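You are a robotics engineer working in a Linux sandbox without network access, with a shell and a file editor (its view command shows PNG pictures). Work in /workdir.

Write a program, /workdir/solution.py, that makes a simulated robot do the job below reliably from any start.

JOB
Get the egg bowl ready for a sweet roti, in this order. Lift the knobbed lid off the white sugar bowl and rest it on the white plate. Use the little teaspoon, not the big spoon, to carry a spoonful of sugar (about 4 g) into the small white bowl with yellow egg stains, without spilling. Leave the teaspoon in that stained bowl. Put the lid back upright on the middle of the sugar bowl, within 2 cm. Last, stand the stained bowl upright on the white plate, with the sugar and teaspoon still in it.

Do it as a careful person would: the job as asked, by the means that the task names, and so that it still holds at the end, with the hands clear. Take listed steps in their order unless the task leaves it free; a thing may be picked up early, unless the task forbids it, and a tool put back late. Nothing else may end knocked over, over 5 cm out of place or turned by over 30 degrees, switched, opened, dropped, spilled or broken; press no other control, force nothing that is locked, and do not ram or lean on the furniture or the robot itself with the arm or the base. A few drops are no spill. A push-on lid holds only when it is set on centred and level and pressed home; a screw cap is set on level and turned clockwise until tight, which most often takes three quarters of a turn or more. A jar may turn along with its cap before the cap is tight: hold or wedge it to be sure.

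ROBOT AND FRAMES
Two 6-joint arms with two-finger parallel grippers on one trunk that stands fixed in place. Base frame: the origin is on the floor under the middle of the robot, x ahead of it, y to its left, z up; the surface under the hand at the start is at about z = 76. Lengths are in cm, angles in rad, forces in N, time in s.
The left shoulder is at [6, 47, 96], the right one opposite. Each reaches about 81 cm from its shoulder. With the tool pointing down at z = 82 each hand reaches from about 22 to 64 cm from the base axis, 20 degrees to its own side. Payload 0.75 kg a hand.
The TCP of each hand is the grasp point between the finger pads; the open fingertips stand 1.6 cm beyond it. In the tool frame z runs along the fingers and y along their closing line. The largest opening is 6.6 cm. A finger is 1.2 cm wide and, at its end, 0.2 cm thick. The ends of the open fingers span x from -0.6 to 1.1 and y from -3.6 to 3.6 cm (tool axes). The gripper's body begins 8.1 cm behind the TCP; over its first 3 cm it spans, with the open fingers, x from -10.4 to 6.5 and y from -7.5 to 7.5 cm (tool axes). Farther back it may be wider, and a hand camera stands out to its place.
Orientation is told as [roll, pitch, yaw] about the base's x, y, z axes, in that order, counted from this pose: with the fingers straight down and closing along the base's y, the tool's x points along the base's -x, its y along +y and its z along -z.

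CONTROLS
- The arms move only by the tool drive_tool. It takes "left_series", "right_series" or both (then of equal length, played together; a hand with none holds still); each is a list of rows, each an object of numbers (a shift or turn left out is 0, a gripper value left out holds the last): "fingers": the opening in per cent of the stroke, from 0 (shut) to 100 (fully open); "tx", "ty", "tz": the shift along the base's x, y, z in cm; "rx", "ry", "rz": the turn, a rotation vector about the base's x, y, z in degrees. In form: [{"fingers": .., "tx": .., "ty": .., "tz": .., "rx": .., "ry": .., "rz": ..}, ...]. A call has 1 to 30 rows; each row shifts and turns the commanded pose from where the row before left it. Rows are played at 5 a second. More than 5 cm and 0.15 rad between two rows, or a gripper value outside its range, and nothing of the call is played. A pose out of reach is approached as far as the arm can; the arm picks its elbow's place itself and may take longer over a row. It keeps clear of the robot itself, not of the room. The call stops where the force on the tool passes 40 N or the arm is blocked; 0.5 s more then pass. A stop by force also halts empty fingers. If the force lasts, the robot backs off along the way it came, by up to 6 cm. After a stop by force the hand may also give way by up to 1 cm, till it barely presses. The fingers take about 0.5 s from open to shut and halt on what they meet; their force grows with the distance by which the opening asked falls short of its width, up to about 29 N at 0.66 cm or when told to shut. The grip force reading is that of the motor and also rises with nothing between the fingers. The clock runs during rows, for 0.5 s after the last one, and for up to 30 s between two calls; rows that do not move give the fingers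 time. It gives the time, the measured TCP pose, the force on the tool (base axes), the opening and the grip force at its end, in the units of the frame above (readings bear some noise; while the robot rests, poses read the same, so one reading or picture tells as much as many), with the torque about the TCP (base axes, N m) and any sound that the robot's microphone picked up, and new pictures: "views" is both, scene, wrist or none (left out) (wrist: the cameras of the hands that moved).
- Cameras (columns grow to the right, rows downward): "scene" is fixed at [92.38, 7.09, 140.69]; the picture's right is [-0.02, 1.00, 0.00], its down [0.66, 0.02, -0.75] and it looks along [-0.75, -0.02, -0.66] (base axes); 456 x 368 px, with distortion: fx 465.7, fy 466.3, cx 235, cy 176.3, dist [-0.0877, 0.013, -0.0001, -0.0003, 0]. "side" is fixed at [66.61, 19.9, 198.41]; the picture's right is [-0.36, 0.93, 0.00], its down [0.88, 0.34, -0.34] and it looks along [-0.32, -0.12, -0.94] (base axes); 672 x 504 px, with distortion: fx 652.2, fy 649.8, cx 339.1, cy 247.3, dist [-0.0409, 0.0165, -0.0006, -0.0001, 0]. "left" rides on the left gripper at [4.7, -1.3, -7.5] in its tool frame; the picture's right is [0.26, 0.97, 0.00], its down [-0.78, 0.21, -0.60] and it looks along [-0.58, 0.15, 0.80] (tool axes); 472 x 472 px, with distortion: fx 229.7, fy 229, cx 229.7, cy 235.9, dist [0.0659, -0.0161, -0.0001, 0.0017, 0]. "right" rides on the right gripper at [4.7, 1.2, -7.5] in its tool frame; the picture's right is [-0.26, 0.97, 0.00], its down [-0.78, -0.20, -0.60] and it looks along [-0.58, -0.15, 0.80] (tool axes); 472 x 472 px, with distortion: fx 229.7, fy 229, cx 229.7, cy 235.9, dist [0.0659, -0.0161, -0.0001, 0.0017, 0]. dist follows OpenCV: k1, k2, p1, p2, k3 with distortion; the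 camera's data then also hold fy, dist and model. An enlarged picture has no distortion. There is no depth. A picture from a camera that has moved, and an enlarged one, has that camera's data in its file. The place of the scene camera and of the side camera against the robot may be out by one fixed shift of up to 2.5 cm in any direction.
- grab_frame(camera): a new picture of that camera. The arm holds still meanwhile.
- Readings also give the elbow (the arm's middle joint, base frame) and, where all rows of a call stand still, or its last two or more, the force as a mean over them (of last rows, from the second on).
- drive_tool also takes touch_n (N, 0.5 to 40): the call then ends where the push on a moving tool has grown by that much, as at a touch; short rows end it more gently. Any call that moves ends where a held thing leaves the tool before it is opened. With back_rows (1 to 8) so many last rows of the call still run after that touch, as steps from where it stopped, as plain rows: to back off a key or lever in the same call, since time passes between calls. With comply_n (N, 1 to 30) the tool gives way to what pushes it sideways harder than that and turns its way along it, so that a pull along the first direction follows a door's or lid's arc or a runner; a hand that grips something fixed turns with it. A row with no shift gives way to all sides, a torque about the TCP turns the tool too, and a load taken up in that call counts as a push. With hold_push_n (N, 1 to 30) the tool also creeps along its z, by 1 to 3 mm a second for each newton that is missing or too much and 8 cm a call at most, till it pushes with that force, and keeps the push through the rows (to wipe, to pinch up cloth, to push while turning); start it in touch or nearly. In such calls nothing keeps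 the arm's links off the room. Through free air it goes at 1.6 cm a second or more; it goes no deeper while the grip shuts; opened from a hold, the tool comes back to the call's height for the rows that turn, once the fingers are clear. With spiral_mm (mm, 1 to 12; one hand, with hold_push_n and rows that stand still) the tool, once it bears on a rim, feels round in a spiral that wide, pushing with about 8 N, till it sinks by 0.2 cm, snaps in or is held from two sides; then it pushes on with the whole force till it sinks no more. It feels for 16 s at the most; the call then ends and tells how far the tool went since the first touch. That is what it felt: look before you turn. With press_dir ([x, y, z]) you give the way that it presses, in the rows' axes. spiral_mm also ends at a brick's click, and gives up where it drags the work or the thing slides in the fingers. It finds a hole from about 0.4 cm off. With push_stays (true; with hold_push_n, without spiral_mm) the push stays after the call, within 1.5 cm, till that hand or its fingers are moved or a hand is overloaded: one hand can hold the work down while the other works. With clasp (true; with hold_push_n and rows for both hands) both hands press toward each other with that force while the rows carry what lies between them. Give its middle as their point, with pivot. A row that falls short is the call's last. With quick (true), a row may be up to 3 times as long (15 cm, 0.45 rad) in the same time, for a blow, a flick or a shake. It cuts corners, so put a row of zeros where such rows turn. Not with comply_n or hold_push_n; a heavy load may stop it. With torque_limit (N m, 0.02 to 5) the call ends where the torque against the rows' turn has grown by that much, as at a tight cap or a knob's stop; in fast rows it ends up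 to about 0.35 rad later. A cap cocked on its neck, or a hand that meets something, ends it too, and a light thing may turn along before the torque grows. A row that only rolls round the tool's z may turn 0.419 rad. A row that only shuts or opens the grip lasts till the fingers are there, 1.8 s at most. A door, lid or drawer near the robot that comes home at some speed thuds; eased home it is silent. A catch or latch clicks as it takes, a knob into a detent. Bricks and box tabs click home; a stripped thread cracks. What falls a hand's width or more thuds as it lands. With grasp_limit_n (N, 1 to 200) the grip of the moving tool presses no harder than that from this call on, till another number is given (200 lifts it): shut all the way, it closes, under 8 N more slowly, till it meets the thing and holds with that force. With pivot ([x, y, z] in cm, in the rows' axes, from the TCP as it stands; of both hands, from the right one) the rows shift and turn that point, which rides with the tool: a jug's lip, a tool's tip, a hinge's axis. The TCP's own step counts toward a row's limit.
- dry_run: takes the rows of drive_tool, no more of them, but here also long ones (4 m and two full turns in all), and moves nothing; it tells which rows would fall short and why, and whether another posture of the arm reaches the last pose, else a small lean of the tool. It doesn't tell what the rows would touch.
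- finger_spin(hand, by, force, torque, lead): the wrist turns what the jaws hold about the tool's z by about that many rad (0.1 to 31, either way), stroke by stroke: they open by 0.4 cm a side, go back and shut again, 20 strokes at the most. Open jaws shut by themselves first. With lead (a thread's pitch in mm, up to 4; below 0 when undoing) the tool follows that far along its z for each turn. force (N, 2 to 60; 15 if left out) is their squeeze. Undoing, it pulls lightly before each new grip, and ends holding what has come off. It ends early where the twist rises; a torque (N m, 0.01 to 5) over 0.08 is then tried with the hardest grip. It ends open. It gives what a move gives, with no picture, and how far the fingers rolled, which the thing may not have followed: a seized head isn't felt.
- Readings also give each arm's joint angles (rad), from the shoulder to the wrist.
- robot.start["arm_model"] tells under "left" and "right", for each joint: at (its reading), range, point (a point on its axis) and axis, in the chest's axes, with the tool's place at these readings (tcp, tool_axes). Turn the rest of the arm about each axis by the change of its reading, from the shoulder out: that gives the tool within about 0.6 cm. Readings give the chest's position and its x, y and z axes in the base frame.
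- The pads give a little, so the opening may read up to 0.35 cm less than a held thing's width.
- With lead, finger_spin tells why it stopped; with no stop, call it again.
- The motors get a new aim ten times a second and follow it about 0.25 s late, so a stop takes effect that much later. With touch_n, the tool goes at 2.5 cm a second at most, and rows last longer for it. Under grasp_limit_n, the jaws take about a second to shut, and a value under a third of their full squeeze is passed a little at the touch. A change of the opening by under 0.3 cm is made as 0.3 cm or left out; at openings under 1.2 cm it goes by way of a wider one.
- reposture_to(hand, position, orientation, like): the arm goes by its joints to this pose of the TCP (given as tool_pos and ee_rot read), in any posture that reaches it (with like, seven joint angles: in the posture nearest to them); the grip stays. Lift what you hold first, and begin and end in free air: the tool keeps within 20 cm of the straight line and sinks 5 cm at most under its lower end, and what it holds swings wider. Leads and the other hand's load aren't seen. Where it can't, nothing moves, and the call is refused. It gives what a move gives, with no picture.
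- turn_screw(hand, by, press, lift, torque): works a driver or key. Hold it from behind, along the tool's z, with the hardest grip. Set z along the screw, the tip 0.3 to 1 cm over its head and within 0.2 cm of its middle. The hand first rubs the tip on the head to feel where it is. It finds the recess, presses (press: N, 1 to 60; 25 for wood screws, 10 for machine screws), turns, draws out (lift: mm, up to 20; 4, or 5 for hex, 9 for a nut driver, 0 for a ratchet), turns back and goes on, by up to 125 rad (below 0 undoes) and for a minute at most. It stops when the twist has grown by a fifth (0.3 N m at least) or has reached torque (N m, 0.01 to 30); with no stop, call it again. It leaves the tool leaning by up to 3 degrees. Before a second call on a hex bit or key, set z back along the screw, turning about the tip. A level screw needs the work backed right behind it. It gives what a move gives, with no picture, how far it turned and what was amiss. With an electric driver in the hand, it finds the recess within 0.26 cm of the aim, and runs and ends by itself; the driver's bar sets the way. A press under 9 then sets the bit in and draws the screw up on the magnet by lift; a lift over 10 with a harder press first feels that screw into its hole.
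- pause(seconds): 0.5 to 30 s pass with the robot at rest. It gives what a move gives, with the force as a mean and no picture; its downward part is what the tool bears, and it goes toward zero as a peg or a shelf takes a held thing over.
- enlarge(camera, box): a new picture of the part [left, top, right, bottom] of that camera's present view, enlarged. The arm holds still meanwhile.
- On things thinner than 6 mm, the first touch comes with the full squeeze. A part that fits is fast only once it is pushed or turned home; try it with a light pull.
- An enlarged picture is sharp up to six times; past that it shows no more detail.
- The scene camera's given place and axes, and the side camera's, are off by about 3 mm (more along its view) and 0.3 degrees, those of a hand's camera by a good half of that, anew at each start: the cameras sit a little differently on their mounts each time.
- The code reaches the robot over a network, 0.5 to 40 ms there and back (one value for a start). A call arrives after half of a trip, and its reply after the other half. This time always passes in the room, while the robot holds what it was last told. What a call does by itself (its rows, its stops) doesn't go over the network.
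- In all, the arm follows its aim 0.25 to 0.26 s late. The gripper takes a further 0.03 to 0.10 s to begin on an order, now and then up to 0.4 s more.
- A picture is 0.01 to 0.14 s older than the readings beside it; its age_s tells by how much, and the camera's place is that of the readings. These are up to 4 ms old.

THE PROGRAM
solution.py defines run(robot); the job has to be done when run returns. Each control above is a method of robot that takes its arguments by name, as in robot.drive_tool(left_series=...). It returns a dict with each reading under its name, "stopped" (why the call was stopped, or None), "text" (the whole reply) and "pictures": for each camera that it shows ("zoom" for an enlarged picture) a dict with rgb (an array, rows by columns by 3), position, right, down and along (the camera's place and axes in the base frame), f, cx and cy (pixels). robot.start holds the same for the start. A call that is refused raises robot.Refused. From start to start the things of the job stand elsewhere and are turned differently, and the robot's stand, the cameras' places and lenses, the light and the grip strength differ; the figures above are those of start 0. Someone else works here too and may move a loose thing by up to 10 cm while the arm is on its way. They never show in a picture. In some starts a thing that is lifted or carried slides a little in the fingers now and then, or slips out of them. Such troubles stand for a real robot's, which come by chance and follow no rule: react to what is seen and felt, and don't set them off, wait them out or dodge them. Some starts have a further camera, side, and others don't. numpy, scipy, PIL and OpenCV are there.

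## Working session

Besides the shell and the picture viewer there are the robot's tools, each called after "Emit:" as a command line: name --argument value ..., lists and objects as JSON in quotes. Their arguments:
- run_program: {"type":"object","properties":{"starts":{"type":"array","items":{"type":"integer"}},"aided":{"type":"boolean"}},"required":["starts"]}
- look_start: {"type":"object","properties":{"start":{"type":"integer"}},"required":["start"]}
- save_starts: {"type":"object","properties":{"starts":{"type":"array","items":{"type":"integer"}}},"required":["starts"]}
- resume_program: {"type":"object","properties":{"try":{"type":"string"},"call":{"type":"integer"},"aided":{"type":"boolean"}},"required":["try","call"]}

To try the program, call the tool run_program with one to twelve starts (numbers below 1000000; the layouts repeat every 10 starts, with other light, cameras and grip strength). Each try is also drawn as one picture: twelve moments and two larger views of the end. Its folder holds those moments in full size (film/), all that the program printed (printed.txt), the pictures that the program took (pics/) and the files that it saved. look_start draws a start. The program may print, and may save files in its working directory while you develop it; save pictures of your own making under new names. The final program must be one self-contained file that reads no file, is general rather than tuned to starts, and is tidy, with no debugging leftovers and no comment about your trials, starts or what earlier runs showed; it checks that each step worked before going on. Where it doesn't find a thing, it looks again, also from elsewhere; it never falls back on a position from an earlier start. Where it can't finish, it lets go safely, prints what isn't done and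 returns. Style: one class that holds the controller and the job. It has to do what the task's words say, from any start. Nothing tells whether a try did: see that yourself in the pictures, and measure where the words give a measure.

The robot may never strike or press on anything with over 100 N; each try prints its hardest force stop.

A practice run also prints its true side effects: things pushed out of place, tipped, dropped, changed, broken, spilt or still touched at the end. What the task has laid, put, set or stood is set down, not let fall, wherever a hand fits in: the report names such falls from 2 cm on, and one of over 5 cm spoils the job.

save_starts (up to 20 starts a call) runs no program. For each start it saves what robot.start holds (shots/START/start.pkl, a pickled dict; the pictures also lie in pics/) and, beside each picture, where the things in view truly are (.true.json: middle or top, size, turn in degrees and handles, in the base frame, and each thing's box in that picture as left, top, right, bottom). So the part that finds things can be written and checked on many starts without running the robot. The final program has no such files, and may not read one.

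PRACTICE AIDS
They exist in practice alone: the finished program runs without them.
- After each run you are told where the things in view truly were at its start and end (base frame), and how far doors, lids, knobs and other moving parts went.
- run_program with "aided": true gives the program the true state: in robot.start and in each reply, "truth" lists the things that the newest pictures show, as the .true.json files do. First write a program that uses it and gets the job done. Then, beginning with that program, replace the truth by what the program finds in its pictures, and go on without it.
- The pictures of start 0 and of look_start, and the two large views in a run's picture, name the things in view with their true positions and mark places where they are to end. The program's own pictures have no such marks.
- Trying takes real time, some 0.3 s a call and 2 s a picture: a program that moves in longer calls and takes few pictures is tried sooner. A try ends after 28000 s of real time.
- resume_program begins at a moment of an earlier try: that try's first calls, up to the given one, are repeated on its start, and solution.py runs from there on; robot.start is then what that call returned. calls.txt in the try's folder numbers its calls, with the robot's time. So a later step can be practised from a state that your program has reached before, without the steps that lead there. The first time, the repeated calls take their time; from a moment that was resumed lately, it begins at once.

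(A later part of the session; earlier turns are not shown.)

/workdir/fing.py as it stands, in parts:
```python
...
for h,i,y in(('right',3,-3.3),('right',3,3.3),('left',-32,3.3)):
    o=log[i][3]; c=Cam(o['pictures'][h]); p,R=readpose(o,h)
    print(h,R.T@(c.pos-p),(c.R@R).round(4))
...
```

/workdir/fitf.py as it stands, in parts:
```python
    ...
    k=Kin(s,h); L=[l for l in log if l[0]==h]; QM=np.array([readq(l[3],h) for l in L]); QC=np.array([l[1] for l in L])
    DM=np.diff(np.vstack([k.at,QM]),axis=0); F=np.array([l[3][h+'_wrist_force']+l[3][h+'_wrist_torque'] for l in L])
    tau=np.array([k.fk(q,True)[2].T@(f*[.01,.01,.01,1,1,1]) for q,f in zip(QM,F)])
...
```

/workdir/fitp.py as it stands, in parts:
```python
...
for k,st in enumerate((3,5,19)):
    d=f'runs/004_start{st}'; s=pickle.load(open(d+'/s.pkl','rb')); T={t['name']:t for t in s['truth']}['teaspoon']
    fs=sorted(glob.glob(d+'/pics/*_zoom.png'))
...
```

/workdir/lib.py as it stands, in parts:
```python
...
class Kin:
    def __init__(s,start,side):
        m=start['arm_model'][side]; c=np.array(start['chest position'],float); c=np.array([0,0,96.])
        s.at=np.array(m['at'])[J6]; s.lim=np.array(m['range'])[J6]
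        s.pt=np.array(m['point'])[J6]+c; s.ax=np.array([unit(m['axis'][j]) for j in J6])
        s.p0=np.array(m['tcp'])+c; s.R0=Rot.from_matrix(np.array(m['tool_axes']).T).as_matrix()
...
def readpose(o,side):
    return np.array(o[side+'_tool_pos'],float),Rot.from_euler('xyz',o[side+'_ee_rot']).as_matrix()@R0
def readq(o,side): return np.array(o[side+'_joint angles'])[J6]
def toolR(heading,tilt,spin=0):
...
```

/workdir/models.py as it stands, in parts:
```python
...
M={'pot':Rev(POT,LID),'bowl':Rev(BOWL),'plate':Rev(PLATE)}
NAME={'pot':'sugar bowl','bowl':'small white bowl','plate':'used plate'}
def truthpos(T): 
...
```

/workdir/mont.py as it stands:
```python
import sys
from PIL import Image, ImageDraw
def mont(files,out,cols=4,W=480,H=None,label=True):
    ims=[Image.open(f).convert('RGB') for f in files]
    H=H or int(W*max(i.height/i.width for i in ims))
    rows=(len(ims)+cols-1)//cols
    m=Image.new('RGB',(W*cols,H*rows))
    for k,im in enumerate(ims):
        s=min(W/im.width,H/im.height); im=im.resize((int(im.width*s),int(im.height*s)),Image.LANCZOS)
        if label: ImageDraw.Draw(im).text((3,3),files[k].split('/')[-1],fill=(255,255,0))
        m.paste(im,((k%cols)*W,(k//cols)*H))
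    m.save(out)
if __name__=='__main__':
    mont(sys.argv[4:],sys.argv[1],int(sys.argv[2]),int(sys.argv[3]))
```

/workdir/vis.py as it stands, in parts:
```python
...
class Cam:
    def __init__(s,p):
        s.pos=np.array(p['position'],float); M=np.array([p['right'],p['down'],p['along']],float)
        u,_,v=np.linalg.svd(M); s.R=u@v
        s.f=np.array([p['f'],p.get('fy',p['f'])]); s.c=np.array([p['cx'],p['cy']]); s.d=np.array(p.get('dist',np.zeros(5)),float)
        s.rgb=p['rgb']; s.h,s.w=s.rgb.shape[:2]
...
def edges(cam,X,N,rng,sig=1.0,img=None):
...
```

```bash
cd /workdir; cat > core.py <<'E'
"""Sugar for a sweet roti: lid to the plate, a spoonful into the egg bowl, lid back, bowl to the plate.

Lengths are in cm, angles in rad, poses are 4 x 4 matrices in the base frame.
"""
from types import SimpleNamespace

import cv2
import numpy as np
from scipy.spatial.transform import Rotation

TABLE = 76.0
HANDS = ("left", "right")
JOINTS = [0, 1, 3, 4, 5, 6]
MIRROR = {"right": np.ones(6), "left": np.array([-1.0, 1, 1, -1, 1, -1])}
DOWN = np.diag([-1.0, 1, -1, 1])

# Cross-sections (radius, height) of the round things; the lid's is drawn as it sits on the pot.
PROFILES = {
    "pot": [(0, 0), (2.5, 0), (2.7, .21), (3.42, .93), (4.22, 2.15), (4.5, 3.13), (4.33, 4.44), (3.68, 5.61),
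            (3.66, 5.96), (3.8, 6.3), (3.8, 6.5), (3.45, 6.5), (3.3, 6), (3.4, 5.5), (4, 4.4), (4.2, 3.2),
            (3.9, 2), (3, 1), (2, .6), (0, .6)],
    "lid": [(0, 6.3), (2.9, 6.3), (3, 5.8), (3.2, 5.8), (3.2, 6.5), (3.81, 6.54), (3.91, 6.72), (3.77, 6.79),
            (2.5, 7.35), (1, 7.7), (.56, 7.86), (.51, 8.16), (.83, 8.45), (1, 8.77), (.82, 9.34), (.31, 9.4),
            (0, 9.4)],
    "bowl": [(0, 0), (2.62, 0), (2.8, .31), (3.71, 1.2), (4.82, 2.66), (5.61, 4.48), (6.09, 5.93), (5.99, 6.1),
             (5.8, 6.1), (5.62, 5.76), (5.14, 4.42), (4.4, 2.7), (3.3, 1.4), (2.3, .9), (0, .9)],
    "plate": [(0, 0), (4.6, 0), (4.8, .2), (6, 1.1), (8.2, 1.7), (8.5, 1.99), (8.4, 2), (8, 1.97), (5.98, 1.54),
              (5.37, 1.15), (4.67, .54), (4, .45), (0, .45)],
}
# The teaspoon as it lies on the table, from the handle's end to the tip: (along, half width, height).
SPOON = np.array([(-7, 0, .12), (-6.92, .25, .12), (-6.7, .42, .13), (-6.3, .47, .15), (-5, .45, .3),
                  (-3.5, .4, .5), (-2, .34, .72), (-.5, .28, .95), (1, .2, 1.18), (1.9, .18, 1.27),
                  (2.35, .3, 1.1), (2.6, .7, .98), (3.1, 1.12, .9), (3.8, 1.38, .86), (4.5, 1.42, .86),
                  (5.3, 1.3, .9), (6, 1.05, .96), (6.6, .65, 1.03), (6.92, .27, 1.08), (7, 0, 1.1)])

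# Six entries of the estimated state for each of these.
SLOTS = {name: slice(6 * i, 6 * i + 6) for i, name in enumerate(
    ("left", "right", "left play", "right play", "scene", "side", "pot", "lid", "bowl", "plate", "spoon"))}
JOINT_OFFSET = np.radians([.8, 1.3, 1.8, 3, 3, 3])
JOINT_PLAY = np.radians([.1, .12, .2, .5, .4, .4])
FIXED_CAMERA = np.array([1.5, 1.5, 1.8, .005, .005, .005])

# A joint rests this far behind its command, whichever way it went, and sags by so much besides.
JOINT_LAG = np.array([2, 16, 9, 2.5, 5, 2.5]) / 1000
JOINT_SAG = np.array([0, 14, 5, 0, 3, 0]) / 1000


def shift(x=0.0, y=0.0, z=0.0):
    pose = np.eye(4)
    pose[:3, 3] = x, y, z
    return pose


def turn(x=0.0, y=0.0, z=0.0):
    pose = np.eye(4)
    pose[:3, :3] = cv2.Rodrigues(np.array([x, y, z], float))[0]
    return pose


def nudge(vector):
    return shift(*vector[:3]) @ turn(*vector[3:])


def inverse(pose):
    return np.linalg.inv(pose)


def apply(pose, points):
    return np.asarray(points, float) @ pose[:3, :3].T + pose[:3, 3]


def rotation_between(a, b):
    """The rotation vector, in base axes, that turns pose a into pose b."""
    return Rotation.from_matrix(b[:3, :3] @ a[:3, :3].T).as_rotvec()


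def blend(a, b, part):
    pose = turn(*(part * rotation_between(a, b))) @ a
    pose[:3, 3] = a[:3, 3] + part * (b[:3, 3] - a[:3, 3])
    return pose


def wrap(angle):
    return (angle + np.pi) % (2 * np.pi) - np.pi


def bearing(vector):
    return float(np.arctan2(vector[1], vector[0]))


def unit(vectors):
    return vectors / (np.linalg.norm(vectors, axis=-1, keepdims=True) + 1e-12)


def tool_pose(point, heading, tilt, spin=0.0):
    """Fingers down, leaning by tilt so that they point toward heading, then spun about their own axis."""
    return shift(*point) @ turn(z=heading) @ turn(y=-tilt) @ turn(z=spin) @ DOWN


def rounded(profile):
    points = np.array(profile, float)
    for _ in range(2):
        cut = np.stack([.75 * points[:-1] + .25 * points[1:], .25 * points[:-1] + .75 * points[1:]], 1)
        points = np.vstack([points[:1], cut.reshape(-1, 2), points[-1:]])
    return points


def round_shape(profile):
    points = rounded(profile)
    along = unit(np.gradient(points, axis=0))
    solid = np.zeros((300, 300), np.uint8)
    cv2.fillPoly(solid, [np.round((points * 25 + [0, 10]) * 16).astype(np.int32)], 1, shift=4)
    return SimpleNamespace(section=np.c_[points, along[:, 1], -along[:, 0]],
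                           solid=cv2.erode(solid, np.ones((3, 3), np.uint8)) > 0)


def inside(shape, points):
    radius = np.minimum(np.hypot(points[..., 0], points[..., 1]) * 25 + .5, 299).astype(int)
    return shape.solid[np.clip(points[..., 2] * 25 + 10.5, 0, 299).astype(int), radius]


def round_outline(shape, eye):
    """Points and normals of a round thing where its surface turns away from the eye."""
    angles = np.linspace(0, 2 * np.pi, 73)
    section = shape.section
    facing = (section[:, 2:3] * (np.hypot(*eye[:2]) * np.cos(angles) - section[:, :1])
              + section[:, 3:] * (eye[2] - section[:, 1:2]))
    i, j = np.nonzero(facing[:-1, :-1] * facing[1:, :-1] < 0)
    part = (facing[i, j] / (facing[i, j] - facing[i + 1, j]))[:, None]
    k, m = np.nonzero(facing[:, :-1] * facing[:, 1:] < 0)
    cut = np.vstack([section[i] * (1 - part) + section[i + 1] * part, section[k]])
    angle = bearing(eye) + np.r_[angles[j], angles[m] + angles[1] * facing[k, m] / (facing[k, m] - facing[k, m + 1])]
    out = np.c_[np.cos(angle), np.sin(angle)]
    points, normals = np.c_[out * cut[:, :1], cut[:, 1]], np.c_[out * cut[:, 2:3], cut[:, 3]]
    keep = np.unique(np.round(points / .3), axis=0, return_index=True)[1]
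    return points[keep], normals[keep]


def spoon_outline():
    loop = np.vstack([SPOON, SPOON[-2::-1] * [1, -1, 1]])
    way = np.r_[0, np.cumsum(np.linalg.norm(np.diff(loop, axis=0), axis=1))]
    points = np.stack([np.interp(np.arange(0, way[-1], .22), way, column) for column in loop.T], 1)
    along = np.roll(points, -1, 0) - np.roll(points, 1, 0)
    return points, unit(np.c_[-along[:, 1], along[:, 0], np.zeros(len(points))])


def project(view, points):
    """Pixels of points given in the camera's frame."""
    flat = points[..., :2] / np.maximum(points[..., 2:], .3)
    square = np.minimum((flat * flat).sum(-1, keepdims=True), 2.6)
    k1, k2, p1, p2 = view.dist[:4]
    gain = 1 + square * (k1 + square * k2) + 2 * p1 * flat[..., 1:] + 2 * p2 * flat[..., :1]
    return (flat * gain + square * [p2, p1]) * view.focal + view.centre


def sample(image, pixels):
    """Values of an image at pixels of any shape; zero outside it."""
    flat = np.asarray(pixels, np.float32).reshape(-1, 2)
    grid = np.vstack([flat, np.zeros((-len(flat) % 1024, 2), np.float32)]).reshape(-1, 1024, 2)
    values = cv2.remap(image, grid, None, cv2.INTER_LINEAR)
    return values.reshape((-1,) + image.shape[2:])[:len(flat)].reshape(pixels.shape[:-1] + image.shape[2:])


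def edge_field(image, blur):
    """Edge directions as doubled angles, of about unit length on a clean edge whatever its contrast."""
    smooth = cv2.GaussianBlur(image, (0, 0), blur)
    gx, gy = cv2.Sobel(smooth, -1, 1, 0) / 8, cv2.Sobel(smooth, -1, 0, 1) / 8
    xx, yy, xy = (gx * gx).mean(2), (gy * gy).mean(2), (gx * gy).mean(2)
    power = xx + yy
    scale = .7 * power + np.minimum(cv2.GaussianBlur(power, (0, 0), 2.5 * blur), 2 * power) + 1 / blur ** 2
    return np.dstack([(xx - yy) / scale, 2 * xy / scale])


def doubled(normals):
    return np.stack([normals[..., 0] ** 2 - normals[..., 1] ** 2, 2 * normals[..., 0] * normals[..., 1]], -1)


class SweetRoti:
    """The controller of both arms, the estimate of where things are, and the job."""

    def __init__(self, robot):
        self.robot = robot
        self.now = robot.start
        self.arms = {hand: self.measure_arm(hand) for hand in HANDS}
        self.shapes = {name: round_shape(profile) for name, profile in PROFILES.items()}
        self.things = {}
        self.mean = np.zeros(6 * len(SLOTS))
        self.cov = np.eye(len(self.mean)) * 1e-8
        for hand in HANDS:
            self.forget(hand, JOINT_OFFSET)
            self.forget(hand + " play", JOINT_PLAY)
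        for camera in ("scene", "side"):
            self.forget(camera, FIXED_CAMERA)

    # ------------------------------------------------------------------ kinematics

    def measure_arm(self, hand):
        model = self.now["arm_model"][hand]
        shoulder, elbow, wrist = np.array(model["point"])[[1, 3, 5]]
        upper = elbow - shoulder
        return SimpleNamespace(
            shoulder=shoulder + self.now["chest position"], limits=np.array(model["range"])[JOINTS],
            upper=np.linalg.norm(upper), fore=np.linalg.norm(wrist - elbow),
            hand=np.linalg.norm(model["tcp"] - wrist),
            crook=np.arctan2(upper[:2] @ [model["axis"][1][1], -model["axis"][1][0]], upper[2]) - model["at"][1],
            command=None, way=np.zeros(6), sag=JOINT_SAG.copy(), seen_at=None)

    def forward(self, hand, joints):
        arm, q = self.arms[hand], joints * MIRROR[hand]
        return (shift(*arm.shoulder) @ turn(z=q[0]) @ turn(y=q[1] + arm.crook) @ shift(z=arm.upper)
                @ turn(y=q[2] - arm.crook) @ shift(z=arm.fore)
                @ turn(z=q[3]) @ turn(y=q[4]) @ turn(z=q[5]) @ shift(z=arm.hand))

    def solve(self, hand, pose, near=None):
        """Joint angles for a pose, elbow up; None where the arm is too short."""
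        arm = self.arms[hand]
        wrist = pose[:3, 3] - arm.hand * pose[:3, 2] - arm.shoulder
        span = np.linalg.norm(wrist)
        if not 12 < span < arm.upper + arm.fore:
            return None
        bend = np.arccos((span ** 2 - arm.upper ** 2 - arm.fore ** 2) / (2 * arm.upper * arm.fore))
        lean = (np.arctan2(np.hypot(*wrist[:2]), wrist[2])
                - np.arctan2(arm.fore * np.sin(bend), arm.upper + arm.fore * np.cos(bend)))
        rest = turn(y=-lean - bend) @ turn(z=-bearing(wrist)) @ pose
        a, b, c = rest[:3, 2]
        roll = .5 * np.arctan2(2 * a * b, a * a - b * b + 4e-4)
        if near is not None and abs(roll - near[3] * MIRROR[hand][3]) > np.pi / 2:
            roll -= np.pi * np.sign(roll - near[3] * MIRROR[hand][3])
        pitch = np.arctan2(a * np.cos(roll) + b * np.sin(roll), c)
        spin = bearing((turn(y=-pitch) @ turn(z=-roll) @ rest)[:, 0])
        return np.array([bearing(wrist), lean - arm.crook, bend + arm.crook, roll, pitch, spin]) * MIRROR[hand]

    def offsets(self, hand, state=None):
        state = self.mean if state is None else state
        return state[SLOTS[hand]] + state[SLOTS[hand + " play"]]

    def room(self, hand, joints):
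        """How far true joint angles are from the joints' stops and from a stretched arm."""
        if joints is None:
            return -1.0
        arm, read = self.arms[hand], joints - self.offsets(hand)
        return min((read - arm.limits[:, 0]).min(), (arm.limits[:, 1] - read).min(),
                   min(joints[2], read[2]) - arm.crook - .25)

    def read_joints(self, hand, reading=None):
        return np.array((reading or self.now)[hand + "_joint angles"])[JOINTS]

    def read_pose(self, hand, reading=None):
        reading = reading or self.now
        roll, pitch, yaw = reading[hand + "_ee_rot"]
        return shift(*reading[hand + "_tool_pos"]) @ turn(z=yaw) @ turn(y=pitch) @ turn(x=roll) @ DOWN

    def joints(self, hand):
        return self.read_joints(hand) + self.offsets(hand)

    def tool(self, hand, reading=None, state=None):
        """Where the hand truly is."""
        return self.forward(hand, self.read_joints(hand, reading) + self.offsets(hand, state))

    def heading(self, hand, point):
        return bearing(point - self.arms[hand].shoulder)

    def outward(self, hand, point, tilt, spin=0.0):
        """The pose at a point with the fingers leaning away from the shoulder."""
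        return tool_pose(point, self.heading(hand, point), tilt, spin)

    # ------------------------------------------------------------------ motion

    def anchor(self, hand):
        """Give the arm an absolute command where it stands, so that relative rows can be counted from it."""
        arm = self.arms[hand]
        arm.command = self.read_joints(hand) - arm.sag
        arm.way = np.zeros(6)
        pose = self.forward(hand, arm.command)
        self.now = self.robot.reposture_to(
            hand=hand, position=pose[:3, 3].tolist(), like=np.insert(arm.command, 2, 0).tolist(),
            orientation=Rotation.from_matrix((pose @ DOWN)[:3, :3]).as_euler("xyz").tolist())

    def play(self, hand, commands, fingers=None):
        """Send joint commands as rows. Returns why the call was stopped, if it was."""
        arm = self.arms[hand]
        rows, before = [], self.forward(hand, arm.command)
        for command in commands:
            pose = self.forward(hand, command)
            step = np.r_[pose[:3, 3] - before[:3, 3], np.degrees(rotation_between(before, pose))]
            parts = int(np.ceil(max(np.linalg.norm(step[:3]) / 4.8, np.linalg.norm(step[3:]) / 8.3, 1)))
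            rows += [dict(zip(("tx", "ty", "tz", "rx", "ry", "rz"), (step / parts).tolist())) for _ in range(parts)]
            before = pose
        if fingers is not None:
            rows[0]["fingers"] = fingers
        arm.command = commands[-1]
        for first in range(0, len(rows), 30):
            self.now = self.robot.drive_tool(**{hand + "_series": rows[first:first + 30]})
            if self.now["stopped"]:
                reason = self.now["stopped"]
                self.anchor(hand)
                return reason
        return None

    def follow(self, hand, keys, speed=2.5, fingers=None):
        """Go through true joint angles at up to `speed` cm a row, easing in and out and leading each joint's lag."""
        arm = self.arms[hand]
        if arm.command is None:
            self.anchor(hand)
        start = self.read_joints(hand)
        keys = np.vstack([start, np.array(keys) - self.offsets(hand)])
        way = np.r_[0, np.cumsum(np.linalg.norm(np.diff(keys, axis=0) * [55, 50, 35, 20, 24, 16], axis=1) + 1e-6)]
        count = int(np.ceil(1.5 * way[-1] / speed)) + 1
        calls = int(np.ceil(count / 28))
        part = np.arange(1, count // calls + 1) / (count // calls)
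        for call in range(calls):
            along = way[-1] * (call + part * part * (3 - 2 * part)) / calls
            path = np.stack([np.interp(along, way, column) for column in keys.T], 1)
            commands, turning = [], start.copy()
            for i, point in enumerate(path):
                ahead = path[min(i + 1, len(path) - 1)]
                moves = np.abs(ahead - turning) > .0015
                arm.way = np.where(moves, np.sign(ahead - turning), arm.way)
                turning = np.where(moves, ahead, turning)
                commands.append(point - arm.sag + arm.way * JOINT_LAG)
            stopped = self.play(hand, commands, fingers)
            if stopped:
                return stopped
            start = path[-1]
        return None

    def learn_sag(self, hand, before):
        arm, read = self.arms[hand], self.read_joints(hand)
        moved = (read - before) * arm.way > .0015
        sag = np.clip(read - arm.command + arm.way * JOINT_LAG, JOINT_SAG - .025, JOINT_SAG + .025)
        arm.sag = np.where(moved, sag, arm.sag)

    def settle(self, hand, goal, within):
        """Trim the command joint by joint until the hand is within so many cm of the true joint angles."""
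        arm = self.arms[hand]
        for _ in range(5):
            before = self.read_joints(hand)
            error = goal - self.offsets(hand) - before
            a, b = self.tool(hand), self.forward(hand, goal)
            if np.linalg.norm(a[:3, 3] - b[:3, 3]) < within and np.linalg.norm(rotation_between(a, b)) < within / 10:
                break
            trim = np.abs(error) * [55, 55, 35, 15, 20, 8] > .45 * within
            back = np.sign(error) != arm.way
            step = error + back * (np.sign(error) - arm.way) * JOINT_LAG * .85
            arm.way = np.where(trim, np.sign(error), arm.way)
            goal_command = arm.command + trim * step
            stopped = self.play(hand, [goal_command - .3 * trim * error, goal_command])
            if stopped:
                return stopped
            self.learn_sag(hand, before)
        return None

    def go(self, hand, keys, speed=2.5, within=None, fingers=None, free=True):
        before = self.read_joints(hand)
        stopped = self.follow(hand, keys, speed, fingers)
        if not stopped and free:
            self.learn_sag(hand, before)
        return stopped or (within and self.settle(hand, keys[-1], within))

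    def track(self, hand, poses, near=None):
        """Joint angles along straight lines through poses; None if the arm cannot follow them."""
        keys = [self.solve(hand, poses[0], near)]
        for a, b in zip(poses, poses[1:]):
            count = int(max(np.linalg.norm(b[:3, 3] - a[:3, 3]), np.linalg.norm(rotation_between(a, b)) / .08)) + 1
            for i in range(1, count + 1):
                if keys[-1] is None:
                    return None
                keys.append(self.solve(hand, blend(a, b, i / count), keys[-1]))
        if keys[-1] is None or np.abs(np.diff(keys, axis=0)).max(initial=0) > .6:
            return None
        return keys

    def grip(self, hand, opening, rows=3):
        self.now = self.robot.drive_tool(**{hand + "_series": [{"fingers": 100 * opening / 6.6}] * rows})
        return self.now[hand + "_gripper_width"]

    # ------------------------------------------------------------------ estimate

    def forget(self, name, spread):
        slot = SLOTS[name]
        self.mean[slot] = 0
        self.cov[slot, :] = self.cov[:, slot] = 0
        self.cov[slot, slot] = np.diag(np.square(spread) + 1e-8)

    def put(self, name, pose, spread, holder=None):
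        """Believe a thing to be at a pose, give or take `spread` in its own axes, riding with its holder."""
        local = inverse(self.frame(holder)) @ pose
        self.things[name] = SimpleNamespace(holder=holder, pose=local)
        self.forget(name, spread)

    def frame(self, name, reading=None, state=None):
        """The pose of a hand or a thing."""
        state = self.mean if state is None else state
        if name is None:
            return np.eye(4)
        if name in HANDS:
            return self.tool(name, reading, state)
        thing = self.things[name]
        return self.frame(thing.holder, reading, state) @ thing.pose @ nudge(state[SLOTS[name]])

    def where(self, name, point=(0, 0, 0)):
        return apply(self.frame(name), point)

    def slots(self, name):
        """The entries of the state that the pose of a camera, hand or thing depends on."""
        if name is None:
            return set()
        own = set(range(SLOTS[name].start, SLOTS[name].stop))
        if name in HANDS:
            return own | self.slots(name + " play")
        return own | (self.slots(self.things[name].holder) if name in self.things else set())

    def view(self, camera, picture):
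        placed = np.eye(4)
        u, _, v = np.linalg.svd(np.c_[picture["right"], picture["down"], picture["along"]])
        placed[:3, :3], placed[:3, 3] = u @ v, picture["position"]
        image = np.asarray(picture["rgb"], np.float32)
        view = SimpleNamespace(
            camera=camera, reading=self.now, image=image, smooth=cv2.GaussianBlur(image, (0, 0), 1.0),
            placed=inverse(self.read_pose(camera)) @ placed if camera in HANDS else placed,
            focal=np.array([picture["f"], picture.get("fy", picture["f"])]),
            centre=np.array([picture["cx"], picture["cy"]]), dist=np.array(picture.get("dist", np.zeros(5))),
            clear=np.zeros(image.shape[:2], np.float32))
        view.clear[3:-3, 3:-3] = 1
        if camera in HANDS:
            self.mask_fingers(view)
            self.loosen_play(camera)
        view.edges = edge_field(image, 1.0)
        view.wide_edges = edge_field(image, 1.8) * view.clear[..., None]
        return view

    def mask_fingers(self, view):
        half = view.reading[view.camera + "_gripper_width"] / 2
        for side in (-1, 1):
            corners = [(x, side * (half + y), z) for z, xs, ys in (
                (1.65, (-.35, .95), (-.05, .5)), (-3, (-1.5, 2.2), (-.05, 2.4)), (-5.8, (-2, 2.9), (-.05, 4.5)))
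                for x in xs for y in ys]
            pixels = project(view, apply(inverse(view.placed), corners))
            cv2.fillConvexPoly(view.clear, cv2.convexHull(np.round(pixels).astype(np.int32)), 0)

    def loosen_play(self, hand):
        """What was learnt about the joints' play holds only near the posture in which it was seen."""
        arm, slot, joints = self.arms[hand], SLOTS[hand + " play"], self.read_joints(hand)
        keep = 0.0 if arm.seen_at is None else .97 * np.exp(-np.linalg.norm(joints - arm.seen_at) / 1.5)
        arm.seen_at = joints
        self.mean[slot] *= keep
        self.cov[slot, :] *= keep
        self.cov[:, slot] *= keep
        self.cov[slot, slot] += np.diag((1 - keep ** 2) * JOINT_PLAY ** 2)

    def eye(self, view, state=None):
        state = self.mean if state is None else state
        if view.camera in HANDS:
            return self.tool(view.camera, view.reading, state) @ view.placed
        error = state[SLOTS[view.camera]]
        return shift(*error[:3]) @ view.placed @ turn(*error[3:])

    def pixels(self, view, points):
        return project(view, apply(inverse(self.eye(view)), points))

    def outline(self, view, names, state, slope=True):
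        """The unhidden outlines of things in a view, and how they move with the state."""
        eye = self.eye(view, state)
        poses = {name: self.frame(name, view.reading, state) for name in self.things}
        parts = []
        for index, name in enumerate(names):
            seen = inverse(eye) @ poses[name]
            points, normals = (spoon_outline() if name == "spoon"
                               else round_outline(self.shapes[name], inverse(seen)[:3, 3]))
            world = apply(poses[name], points)
            rays = world[:, None] + unit(eye[:3, 3] - world)[:, None] * np.linspace(.3, 4.4, 60)[:, None] ** 2
            keep = apply(seen, points)[:, 2] > 2
            for other in poses.keys() & self.shapes.keys():
                keep &= ~inside(self.shapes[other], apply(inverse(poses[other]), rays)).any(1)
            points, normals = points[keep], normals[keep]
            moves = np.zeros((len(points), 3, len(state)))
            for i in (self.slots(name) | self.slots(view.camera)) if slope else ():
                tried = state.copy()
                tried[i] += 1e-4
                moved = inverse(self.eye(view, tried)) @ self.frame(name, view.reading, tried)
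                moves[:, :, i] = apply((moved - seen) / 1e-4, points)
            parts.append((apply(seen, points), normals @ seen[:3, :3].T, moves, np.full(len(points), index)))
        points, normals, moves, owner = (np.concatenate(part) for part in zip(*parts))
        pixels = project(view, points)
        lens = np.stack([(project(view, points + 1e-3 * axis) - pixels) / 1e-3 for axis in np.eye(3)], -1)
        across = unit(np.einsum("nij,nj->ni", lens, normals))
        return SimpleNamespace(points=points, moves=moves, owner=owner, pixels=pixels, across=across,
                               slope=np.einsum("ni,nij,njk->nk", across, lens, moves),
                               white=np.array([name != "spoon" for name in names])[owner])

    def find_edges(self, view, line, reach):
        """For each outline point: the way to the best edge across it, that edge's worth, and whether it is in sight."""
        steps = np.arange(-reach - .5, reach + .51, .5)
        comb = line.pixels[:, None] + line.across[:, None] * steps[:, None]
        along = (line.across[:, ::-1] * [1, -1])[:, None]
        colours = sum(sample(view.smooth, comb + k * along) for k in (-1.5, 0, 1.5)) / 3
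        rise = np.linalg.norm(colours[:, 2:] - colours[:, :-2], axis=2)
        agree = (sample(view.edges, comb[:, 1:-1]) * doubled(line.across)[:, None]).sum(2)
        peak = (rise[:, 1:-1] >= rise[:, 2:]) & (rise[:, 1:-1] > rise[:, :-2])
        worth = peak * np.clip(agree[:, 1:-1] / .6, 0, 1) * (sample(view.clear, comb[:, 2:-2]) > .99)
        best = (worth * rise[:, 1:-1] ** .3 * np.exp(-.5 * (steps[2:-2] / reach) ** 2)).argmax(1)
        rows = np.arange(len(best))
        a, b, c = (rise[rows, best + k] for k in range(3))
        gap = steps[best + 2] + .5 * np.clip(.5 * (a - c) / (a - 2 * b + c - 1e-6), -1, 1)
        dark = sample(view.smooth, line.pixels - 2.5 * line.across).max(1) < 70
        sight = (sample(view.clear, line.pixels) > .99) & ~(dark & line.white)
        return gap, worth[rows, best] * sight, sight

    def guesses(self, view, names, root):
        """A few states, out of all that are likely, at which the outlines lie best on the picture's edges."""
        line = self.outline(view, names, self.mean)
        size = np.array(view.clear.shape[::-1])
        near = np.nonzero((np.abs(line.pixels - size / 2) < size / 2 + 40).all(1))[0]
        if len(near) < 12:
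            return []
        random = np.random.default_rng(0)
        near = random.permutation(near)[:160]
        _, sway, axes = np.linalg.svd(line.slope[near] @ root / np.sqrt(len(near)), full_matrices=False)
        count = int((sway > .5).sum())
        if sway[0] < 1:
            return [self.mean]
        sway, axes = sway[:count], root @ axes[:count].T
        moves = (line.moves[near] @ axes).reshape(-1, count).astype(np.float32)
        wanted = doubled(line.across[near])
        tries = random.normal(size=(int(np.clip(60 * np.prod(np.maximum(sway / 1.5, 1)), 400, 8000)), count)) * 1.2
        for step in (4, 3, 2, 1.4, 1, .7):
            points = line.points[near] + (tries.astype(np.float32) @ moves.T).reshape(len(tries), -1, 3)
            score = (sample(view.wide_edges, project(view, points)) * wanted).sum((1, 2)) - .5 * (tries ** 2).sum(1)
            leaders = []
            for i in np.argsort(-score)[:600]:
                if len(leaders) < 12 and all(np.linalg.norm((tries[i] - k) * sway) > max(step, 2.5) for k in leaders):
                    leaders.append(tries[i])
            noise = random.normal(size=(len(leaders) * 60, count)) * np.minimum(.6, step / sway / np.sqrt(count / 2))
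            tries = np.vstack([leaders, np.repeat(leaders, 60, 0) + noise])
        return [self.mean + axes @ leader for leader in leaders[:3]]

    def refine(self, view, names, state, root):
        """Draw the outlines onto the picture's edges, starting from a state."""
        z = np.linalg.solve(root, state - self.mean)
        for reach in (4, 3, 2):
            line = self.outline(view, names, self.mean + root @ z)
            gap, worth, sight = self.find_edges(view, line, reach)
            slope, begin = line.slope @ root, z
            for _ in range(4):
                miss = gap - slope @ (z - begin)
                weight = worth / (1 + (miss / (.3 * reach)) ** 2) / 2.0 ** 2
                sure = slope.T @ (slope * weight[:, None]) + np.eye(len(z))
                z = z + np.linalg.solve(sure, slope.T @ (weight * miss) - z)
        hit = worth * np.exp(-.5 * ((gap - slope @ (z - begin)) / 1.0) ** 2)
        total = np.bincount(line.owner, minlength=len(names))
        seen = np.bincount(line.owner, sight, len(names))
        hits = np.bincount(line.owner, hit, len(names))
        return SimpleNamespace(state=self.mean + root @ z, cov=root @ np.linalg.solve(sure, root.T),
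                               score=hit.sum() - .3 * sight.sum() - z @ z, strain=float(np.sqrt(z @ z)),
                               sight=dict(zip(names, seen / np.maximum(total, 1))), points=dict(zip(names, seen)),
                               match=dict(zip(names, hits / np.maximum(seen, 1))))

    def fit(self, view, names):
        """The best agreement of the estimate with a picture; None if the things are out of its view."""
        root = np.linalg.cholesky(self.cov + 1e-10 * np.eye(len(self.mean)))
        fits = [self.refine(view, names, state, root) for state in self.guesses(view, names, root)]
        return max(fits, key=lambda fit: fit.score, default=None)

    def accept(self, fit):
        self.mean, self.cov = fit.state, (fit.cov + fit.cov.T) / 2

    def picture(self, camera):
        return self.view(camera, self.robot.grab_frame(camera=camera)["pictures"][camera])

    def close_up(self, whole, point, radius):
        """An enlarged picture of a fixed camera round a point; None if the point is out of its view."""
        seen = apply(inverse(self.eye(whole)), point)
        middle, half = project(whole, seen), radius * whole.focal[0] / max(seen[2], 1)
        size = np.array(whole.clear.shape[::-1])
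        if not ((middle > 0) & (middle < size)).all():
            return None
        box = np.r_[np.maximum(middle - half, 0), np.minimum(middle + half, size)].astype(int).tolist()
        return self.view(whole.camera, self.robot.enlarge(camera=whole.camera, box=box)["pictures"]["zoom"])
E
cat > dev.py <<'E'
import sys; sys.path.insert(0,'/workdir')
import core, pickle, time, json
from core import *
NAME={'pot':'sugar bowl','bowl':'small white bowl','plate':'used plate','spoon':'teaspoon','lid':'sugar bowl lid'}
def overlay(job,view,names=None,scale=1):
    names=names or list(job.things); im=cv2.resize(view.image[...,::-1].astype(np.uint8),None,fx=scale,fy=scale,interpolation=cv2.INTER_CUBIC)
    cs,_=cv2.findContours((view.clear<.5).astype(np.uint8),cv2.RETR_LIST,cv2.CHAIN_APPROX_SIMPLE); cv2.drawContours(im,[(c*scale).astype(np.int32) for c in cs],-1,(255,128,0),1)
    line=job.outline(view,names,job.mean,False)
    if len(line.pixels):
        gap,worth,sight=job.find_edges(view,line,2)
        for u,g,w,s in zip(line.pixels,gap,worth,sight):
            if np.abs(u).max()<3000: cv2.circle(im,tuple(np.round(((u+.5)*scale-.5)*16).astype(int)),13,(255,0,0) if not s else (0,160,0) if w>.5 and abs(g)<1.2 else (0,0,255),-1,cv2.LINE_AA,4)
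    return im
def fmt(a,n=2): return str([round(float(x),n) for x in np.ravel(a)]).replace(' ','')
class Dev(SweetRoti):
    def __init__(s,robot):
        s.logf=open('log.txt','w'); s.npic=0; s.truth={}
        super().__init__(robot); s.note_truth(robot.start)
    def log(s,*a): print('%6.1f'%s.now['t'],*a,file=s.logf,flush=True)
    def note_truth(s,o):
        for t in o.get('truth') or []: s.truth[t['name']]=t
    def tr(s,n):
        s.note_truth(s.now); t=s.truth[NAME[n]]; return {k:v for k,v in t.items() if k in('centre','yaw','tilt','foot_top_z')}
    def from_truth(s,sg=.05):
        for n in('pot','bowl','plate','spoon'):
            t=s.truth[NAME[n]]; s.put(n,shift(*t['centre'][:2],TABLE)@turn(z=np.radians(t['yaw']) if n=='spoon' else 0),[sg,sg,.01,.001,.001,.01 if n=='spoon' else 0])
        s.put('lid',s.frame('pot'),[.03,.03,.01,.002,.002,0],'pot')
    def save(s,view,tag,names=None):
        s.npic+=1; cv2.imwrite('o%03d_%s.jpg'%(s.npic,tag),overlay(s,view,names,1.3))
    def peek(s,cam,tag='',names=None,view=None):
        v=view or s.picture(cam); names=names or list(s.things); t=time.process_time(); before=s.tool(cam) if cam in HANDS else None
        f=s.fit(v,names)
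        if f: s.accept(f)
        s.save(v,cam+tag)
        if f: s.log('peek',s.npic,cam,tag,' '.join('%s %.2f/%.2f'%(n,f.match[n],f.sight[n]) for n in names if f.sight[n]>0),'strain %.1f'%f.strain,'cpu %.1f'%(time.process_time()-t),*(('jump',fmt(s.tool(cam)[:3,3]-before[:3,3]),fmt(np.degrees(rotation_between(before,s.tool(cam))),1),'dq',fmt(np.degrees(s.offsets(cam)),1)) if cam in HANDS else (fmt(s.mean[SLOTS[cam]][:3]),)))
        return v
    def go(s,hand,keys,*a,**k):
        r=super().go(hand,keys,*a,**k); g=s.forward(hand,keys[-1]); t=s.tool(hand)
        s.log('go',hand,fmt(g[:3,3],1),'err',fmt(t[:3,3]-g[:3,3]),fmt(1000*(s.joints(hand)-keys[-1]),0),'F',s.now[hand+'_wrist_force'],'w',s.now[hand+'_gripper_width'],r or '')
        return r
    def dump(s,tag):
        pickle.dump({k:getattr(s,k) for k in('arms','things','mean','cov')},open('state_%s.pkl'%tag,'wb'))
    def load(s,f):
        for k,v in pickle.load(open(f,'rb')).items(): setattr(s,k,v)
E
cat > solution.py <<'E'
import sys; sys.path.insert(0,'/workdir')
from dev import *
d=np.radians
def run(robot):
    j=Dev(robot); j.from_truth()
    for h in HANDS:
        j.log('fk',fmt(j.forward(h,j.read_joints(h))-j.read_pose(h),3))
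        j.peek(h,view=j.view(h,robot.start['pictures'][h]))
    def to(h,pose,**k): return j.go(h,[j.solve(h,pose)],**k)
    def line(h,*poses,**k): return j.go(h,j.track(h,[j.tool(h),*poses],j.joints(h))[1:],**k)
    to('right',j.outward('right',np.array([24,-38,102.]),0),speed=4)
    L='left'
    to(L,j.outward(L,np.array([36,14,99.]),d(15)),speed=4); j.peek(L)
    knob=j.where('lid',(0,0,8.8)); tilt=d(52); hd=j.heading(L,knob)
    def at(p): return j.outward(L,p,tilt)@shift(-.27,0,-.55)
    out=np.array([np.cos(hd),np.sin(hd),0])
    to(L,j.outward(L,knob-12*out+[0,0,9],d(35))); j.peek(L)
    to(L,at(knob)@shift(z=-5),within=.3); j.peek(L)
    j.grip(L,4.0)
    for back in(-2.5,0):
        to(L,at(j.where('lid',(0,0,8.8)))@shift(z=back),speed=1,within=.15); j.peek(L)
    j.log('width',j.grip(L,0),j.now['left_gripper_force']); j.peek(L)
    j.put('lid',j.frame('lid'),[.2,.2,.2,.05,.05,0],L)
    p=j.where('lid',(0,0,8.8))
    to(L,at(p+[0,0,5]),speed=1); j.peek(L); j.log(j.tr('lid'),fmt(j.where('lid',(0,0,7.6))))
    goal=j.where('plate',(0,0,.45+3.0))
    j.go(L,[j.solve(L,at((p+[0,0,5])*(1-f)+f*(goal+[0,0,9]))) for f in np.linspace(.1,1,10)]); j.peek(L); j.log(j.tr('lid'),fmt(j.where('lid',(0,0,7.6))))
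    for dz in(3,1,.3,-.2,-.6):
        to(L,at(goal+[0,0,dz]),speed=1,within=.2 if dz>.5 else None,free=dz>.5); j.peek(L); j.log(j.tr('lid'),fmt(j.where('lid',(0,0,7.6))))
    j.grip(L,3.5); j.put('lid',j.frame('plate')@shift(z=.45-5.8),[.5,.5,.2,.01,.01,0],'plate')
    line(L,j.tool(L)@shift(z=-4),speed=1); j.peek(L); j.log(j.tr('lid'),fmt(j.where('lid',(0,0,7.6))))
    to(L,j.outward(L,j.tool(L)[:3,3]+[0,0,16],d(20)),fingers=100); j.peek(L)
    to(L,j.outward(L,np.array([24,38,102.]),0),speed=4)
    R='right'; pot=j.where('pot'); hd=j.heading(R,pot); out=np.array([np.cos(hd),np.sin(hd),0])
    to(R,j.outward(R,pot-4*out+[0,0,20],d(5)),speed=4); j.peek(R)
    to(R,j.outward(R,pot-1*out+[0,0,11],d(5))); j.peek(R)
    for cam in('scene','side'):
        w=j.peek(cam)
    to(R,j.outward(R,pot-9*out+[0,0,10],d(15))); j.peek(R)
    to(R,j.outward(R,np.array([28,-28,102.]),0),speed=4)
    for cam in('scene','side'):
        j.peek(cam,view=j.close_up(j.view(cam,robot.start['pictures'][cam]),j.where('pot',(0,0,4)),6.5))
    j.peek('scene',view=j.close_up(j.view('scene',robot.start['pictures']['scene']),j.where('plate',(0,0,1)),9))
    j.dump('lid')
E
cat > lm.sh <<'E'
#!/bin/bash
# lm.sh rundir first last [cols] [W]: montage of overlays
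python3 /workdir/mont.py /workdir/pics/a.png ${4:-5} ${5:-380} $(ls $1/o*.jpg | sed -n "$2,$3p")
E
chmod +x lm.sh
```

```text
(no output)
```

Emit:
run_program --starts '[6]' --aided true

```text
start 6: the program ran to its end; ended at 89 s after 55 calls; force stops 0; side effects: none; picture: runs/005_start6/film.png
truly, at the start (base frame, cm): sugar bowl lid middle [43.0, -15.0, 83.6], turned 90.0 degrees; used plate middle [41.3, 22.6, 77.0], turned 150.0 degrees; teaspoon middle [32.3, -0.3, 76.7], turned 86.0 degrees; sugar bowl middle [43.0, -15.0, 79.2], turned 90.0 degrees; small white bowl middle [49.0, -1.9, 79.1], turned 90.0 degrees; eggshell chip middle [52.0, 6.6, 76.2], turned 90.0 degrees; steel spoon middle [55.4, -8.8, 76.7], turned 27.0 degrees
truly, at the end (base frame, cm): sugar bowl lid middle [41.9, 22.2, 78.4], turned 114.0 degrees; used plate middle [41.3, 22.6, 77.0], turned 150.0 degrees; teaspoon middle [32.3, -0.3, 76.7], turned 86.0 degrees; sugar bowl middle [43.0, -14.9, 79.2], turned 90.0 degrees; small white bowl middle [49.0, -1.9, 79.1], turned 90.0 degrees; dough ball middle [39.5, 49.1, 78.1]; dough ball middle [39.2, 57.6, 78.1]; dough ball middle [47.9, 49.5, 78.1]; dough tray middle [43.5, 58.0, 76.9], turned 92.0 degrees; dough ball middle [47.6, 58.0, 78.1]; dough ball middle [39.0, 66.2, 78.1]; big-blistered roti middle [62.3, -33.2, 80.4]; gas knob middle [29.3, -49.3, 66.0], turned to 0.0 degrees (shut 0.0, open 150.0); dough ball middle [47.4, 66.6, 78.1]; steel spoon middle [55.4, -8.8, 76.7], turned 27.0 degrees
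truly, parts that move: gas knob turns from 0 (shut) to 150 (open) degrees: 0 at the start, 0 to 0 on the way, 0 at the end
```

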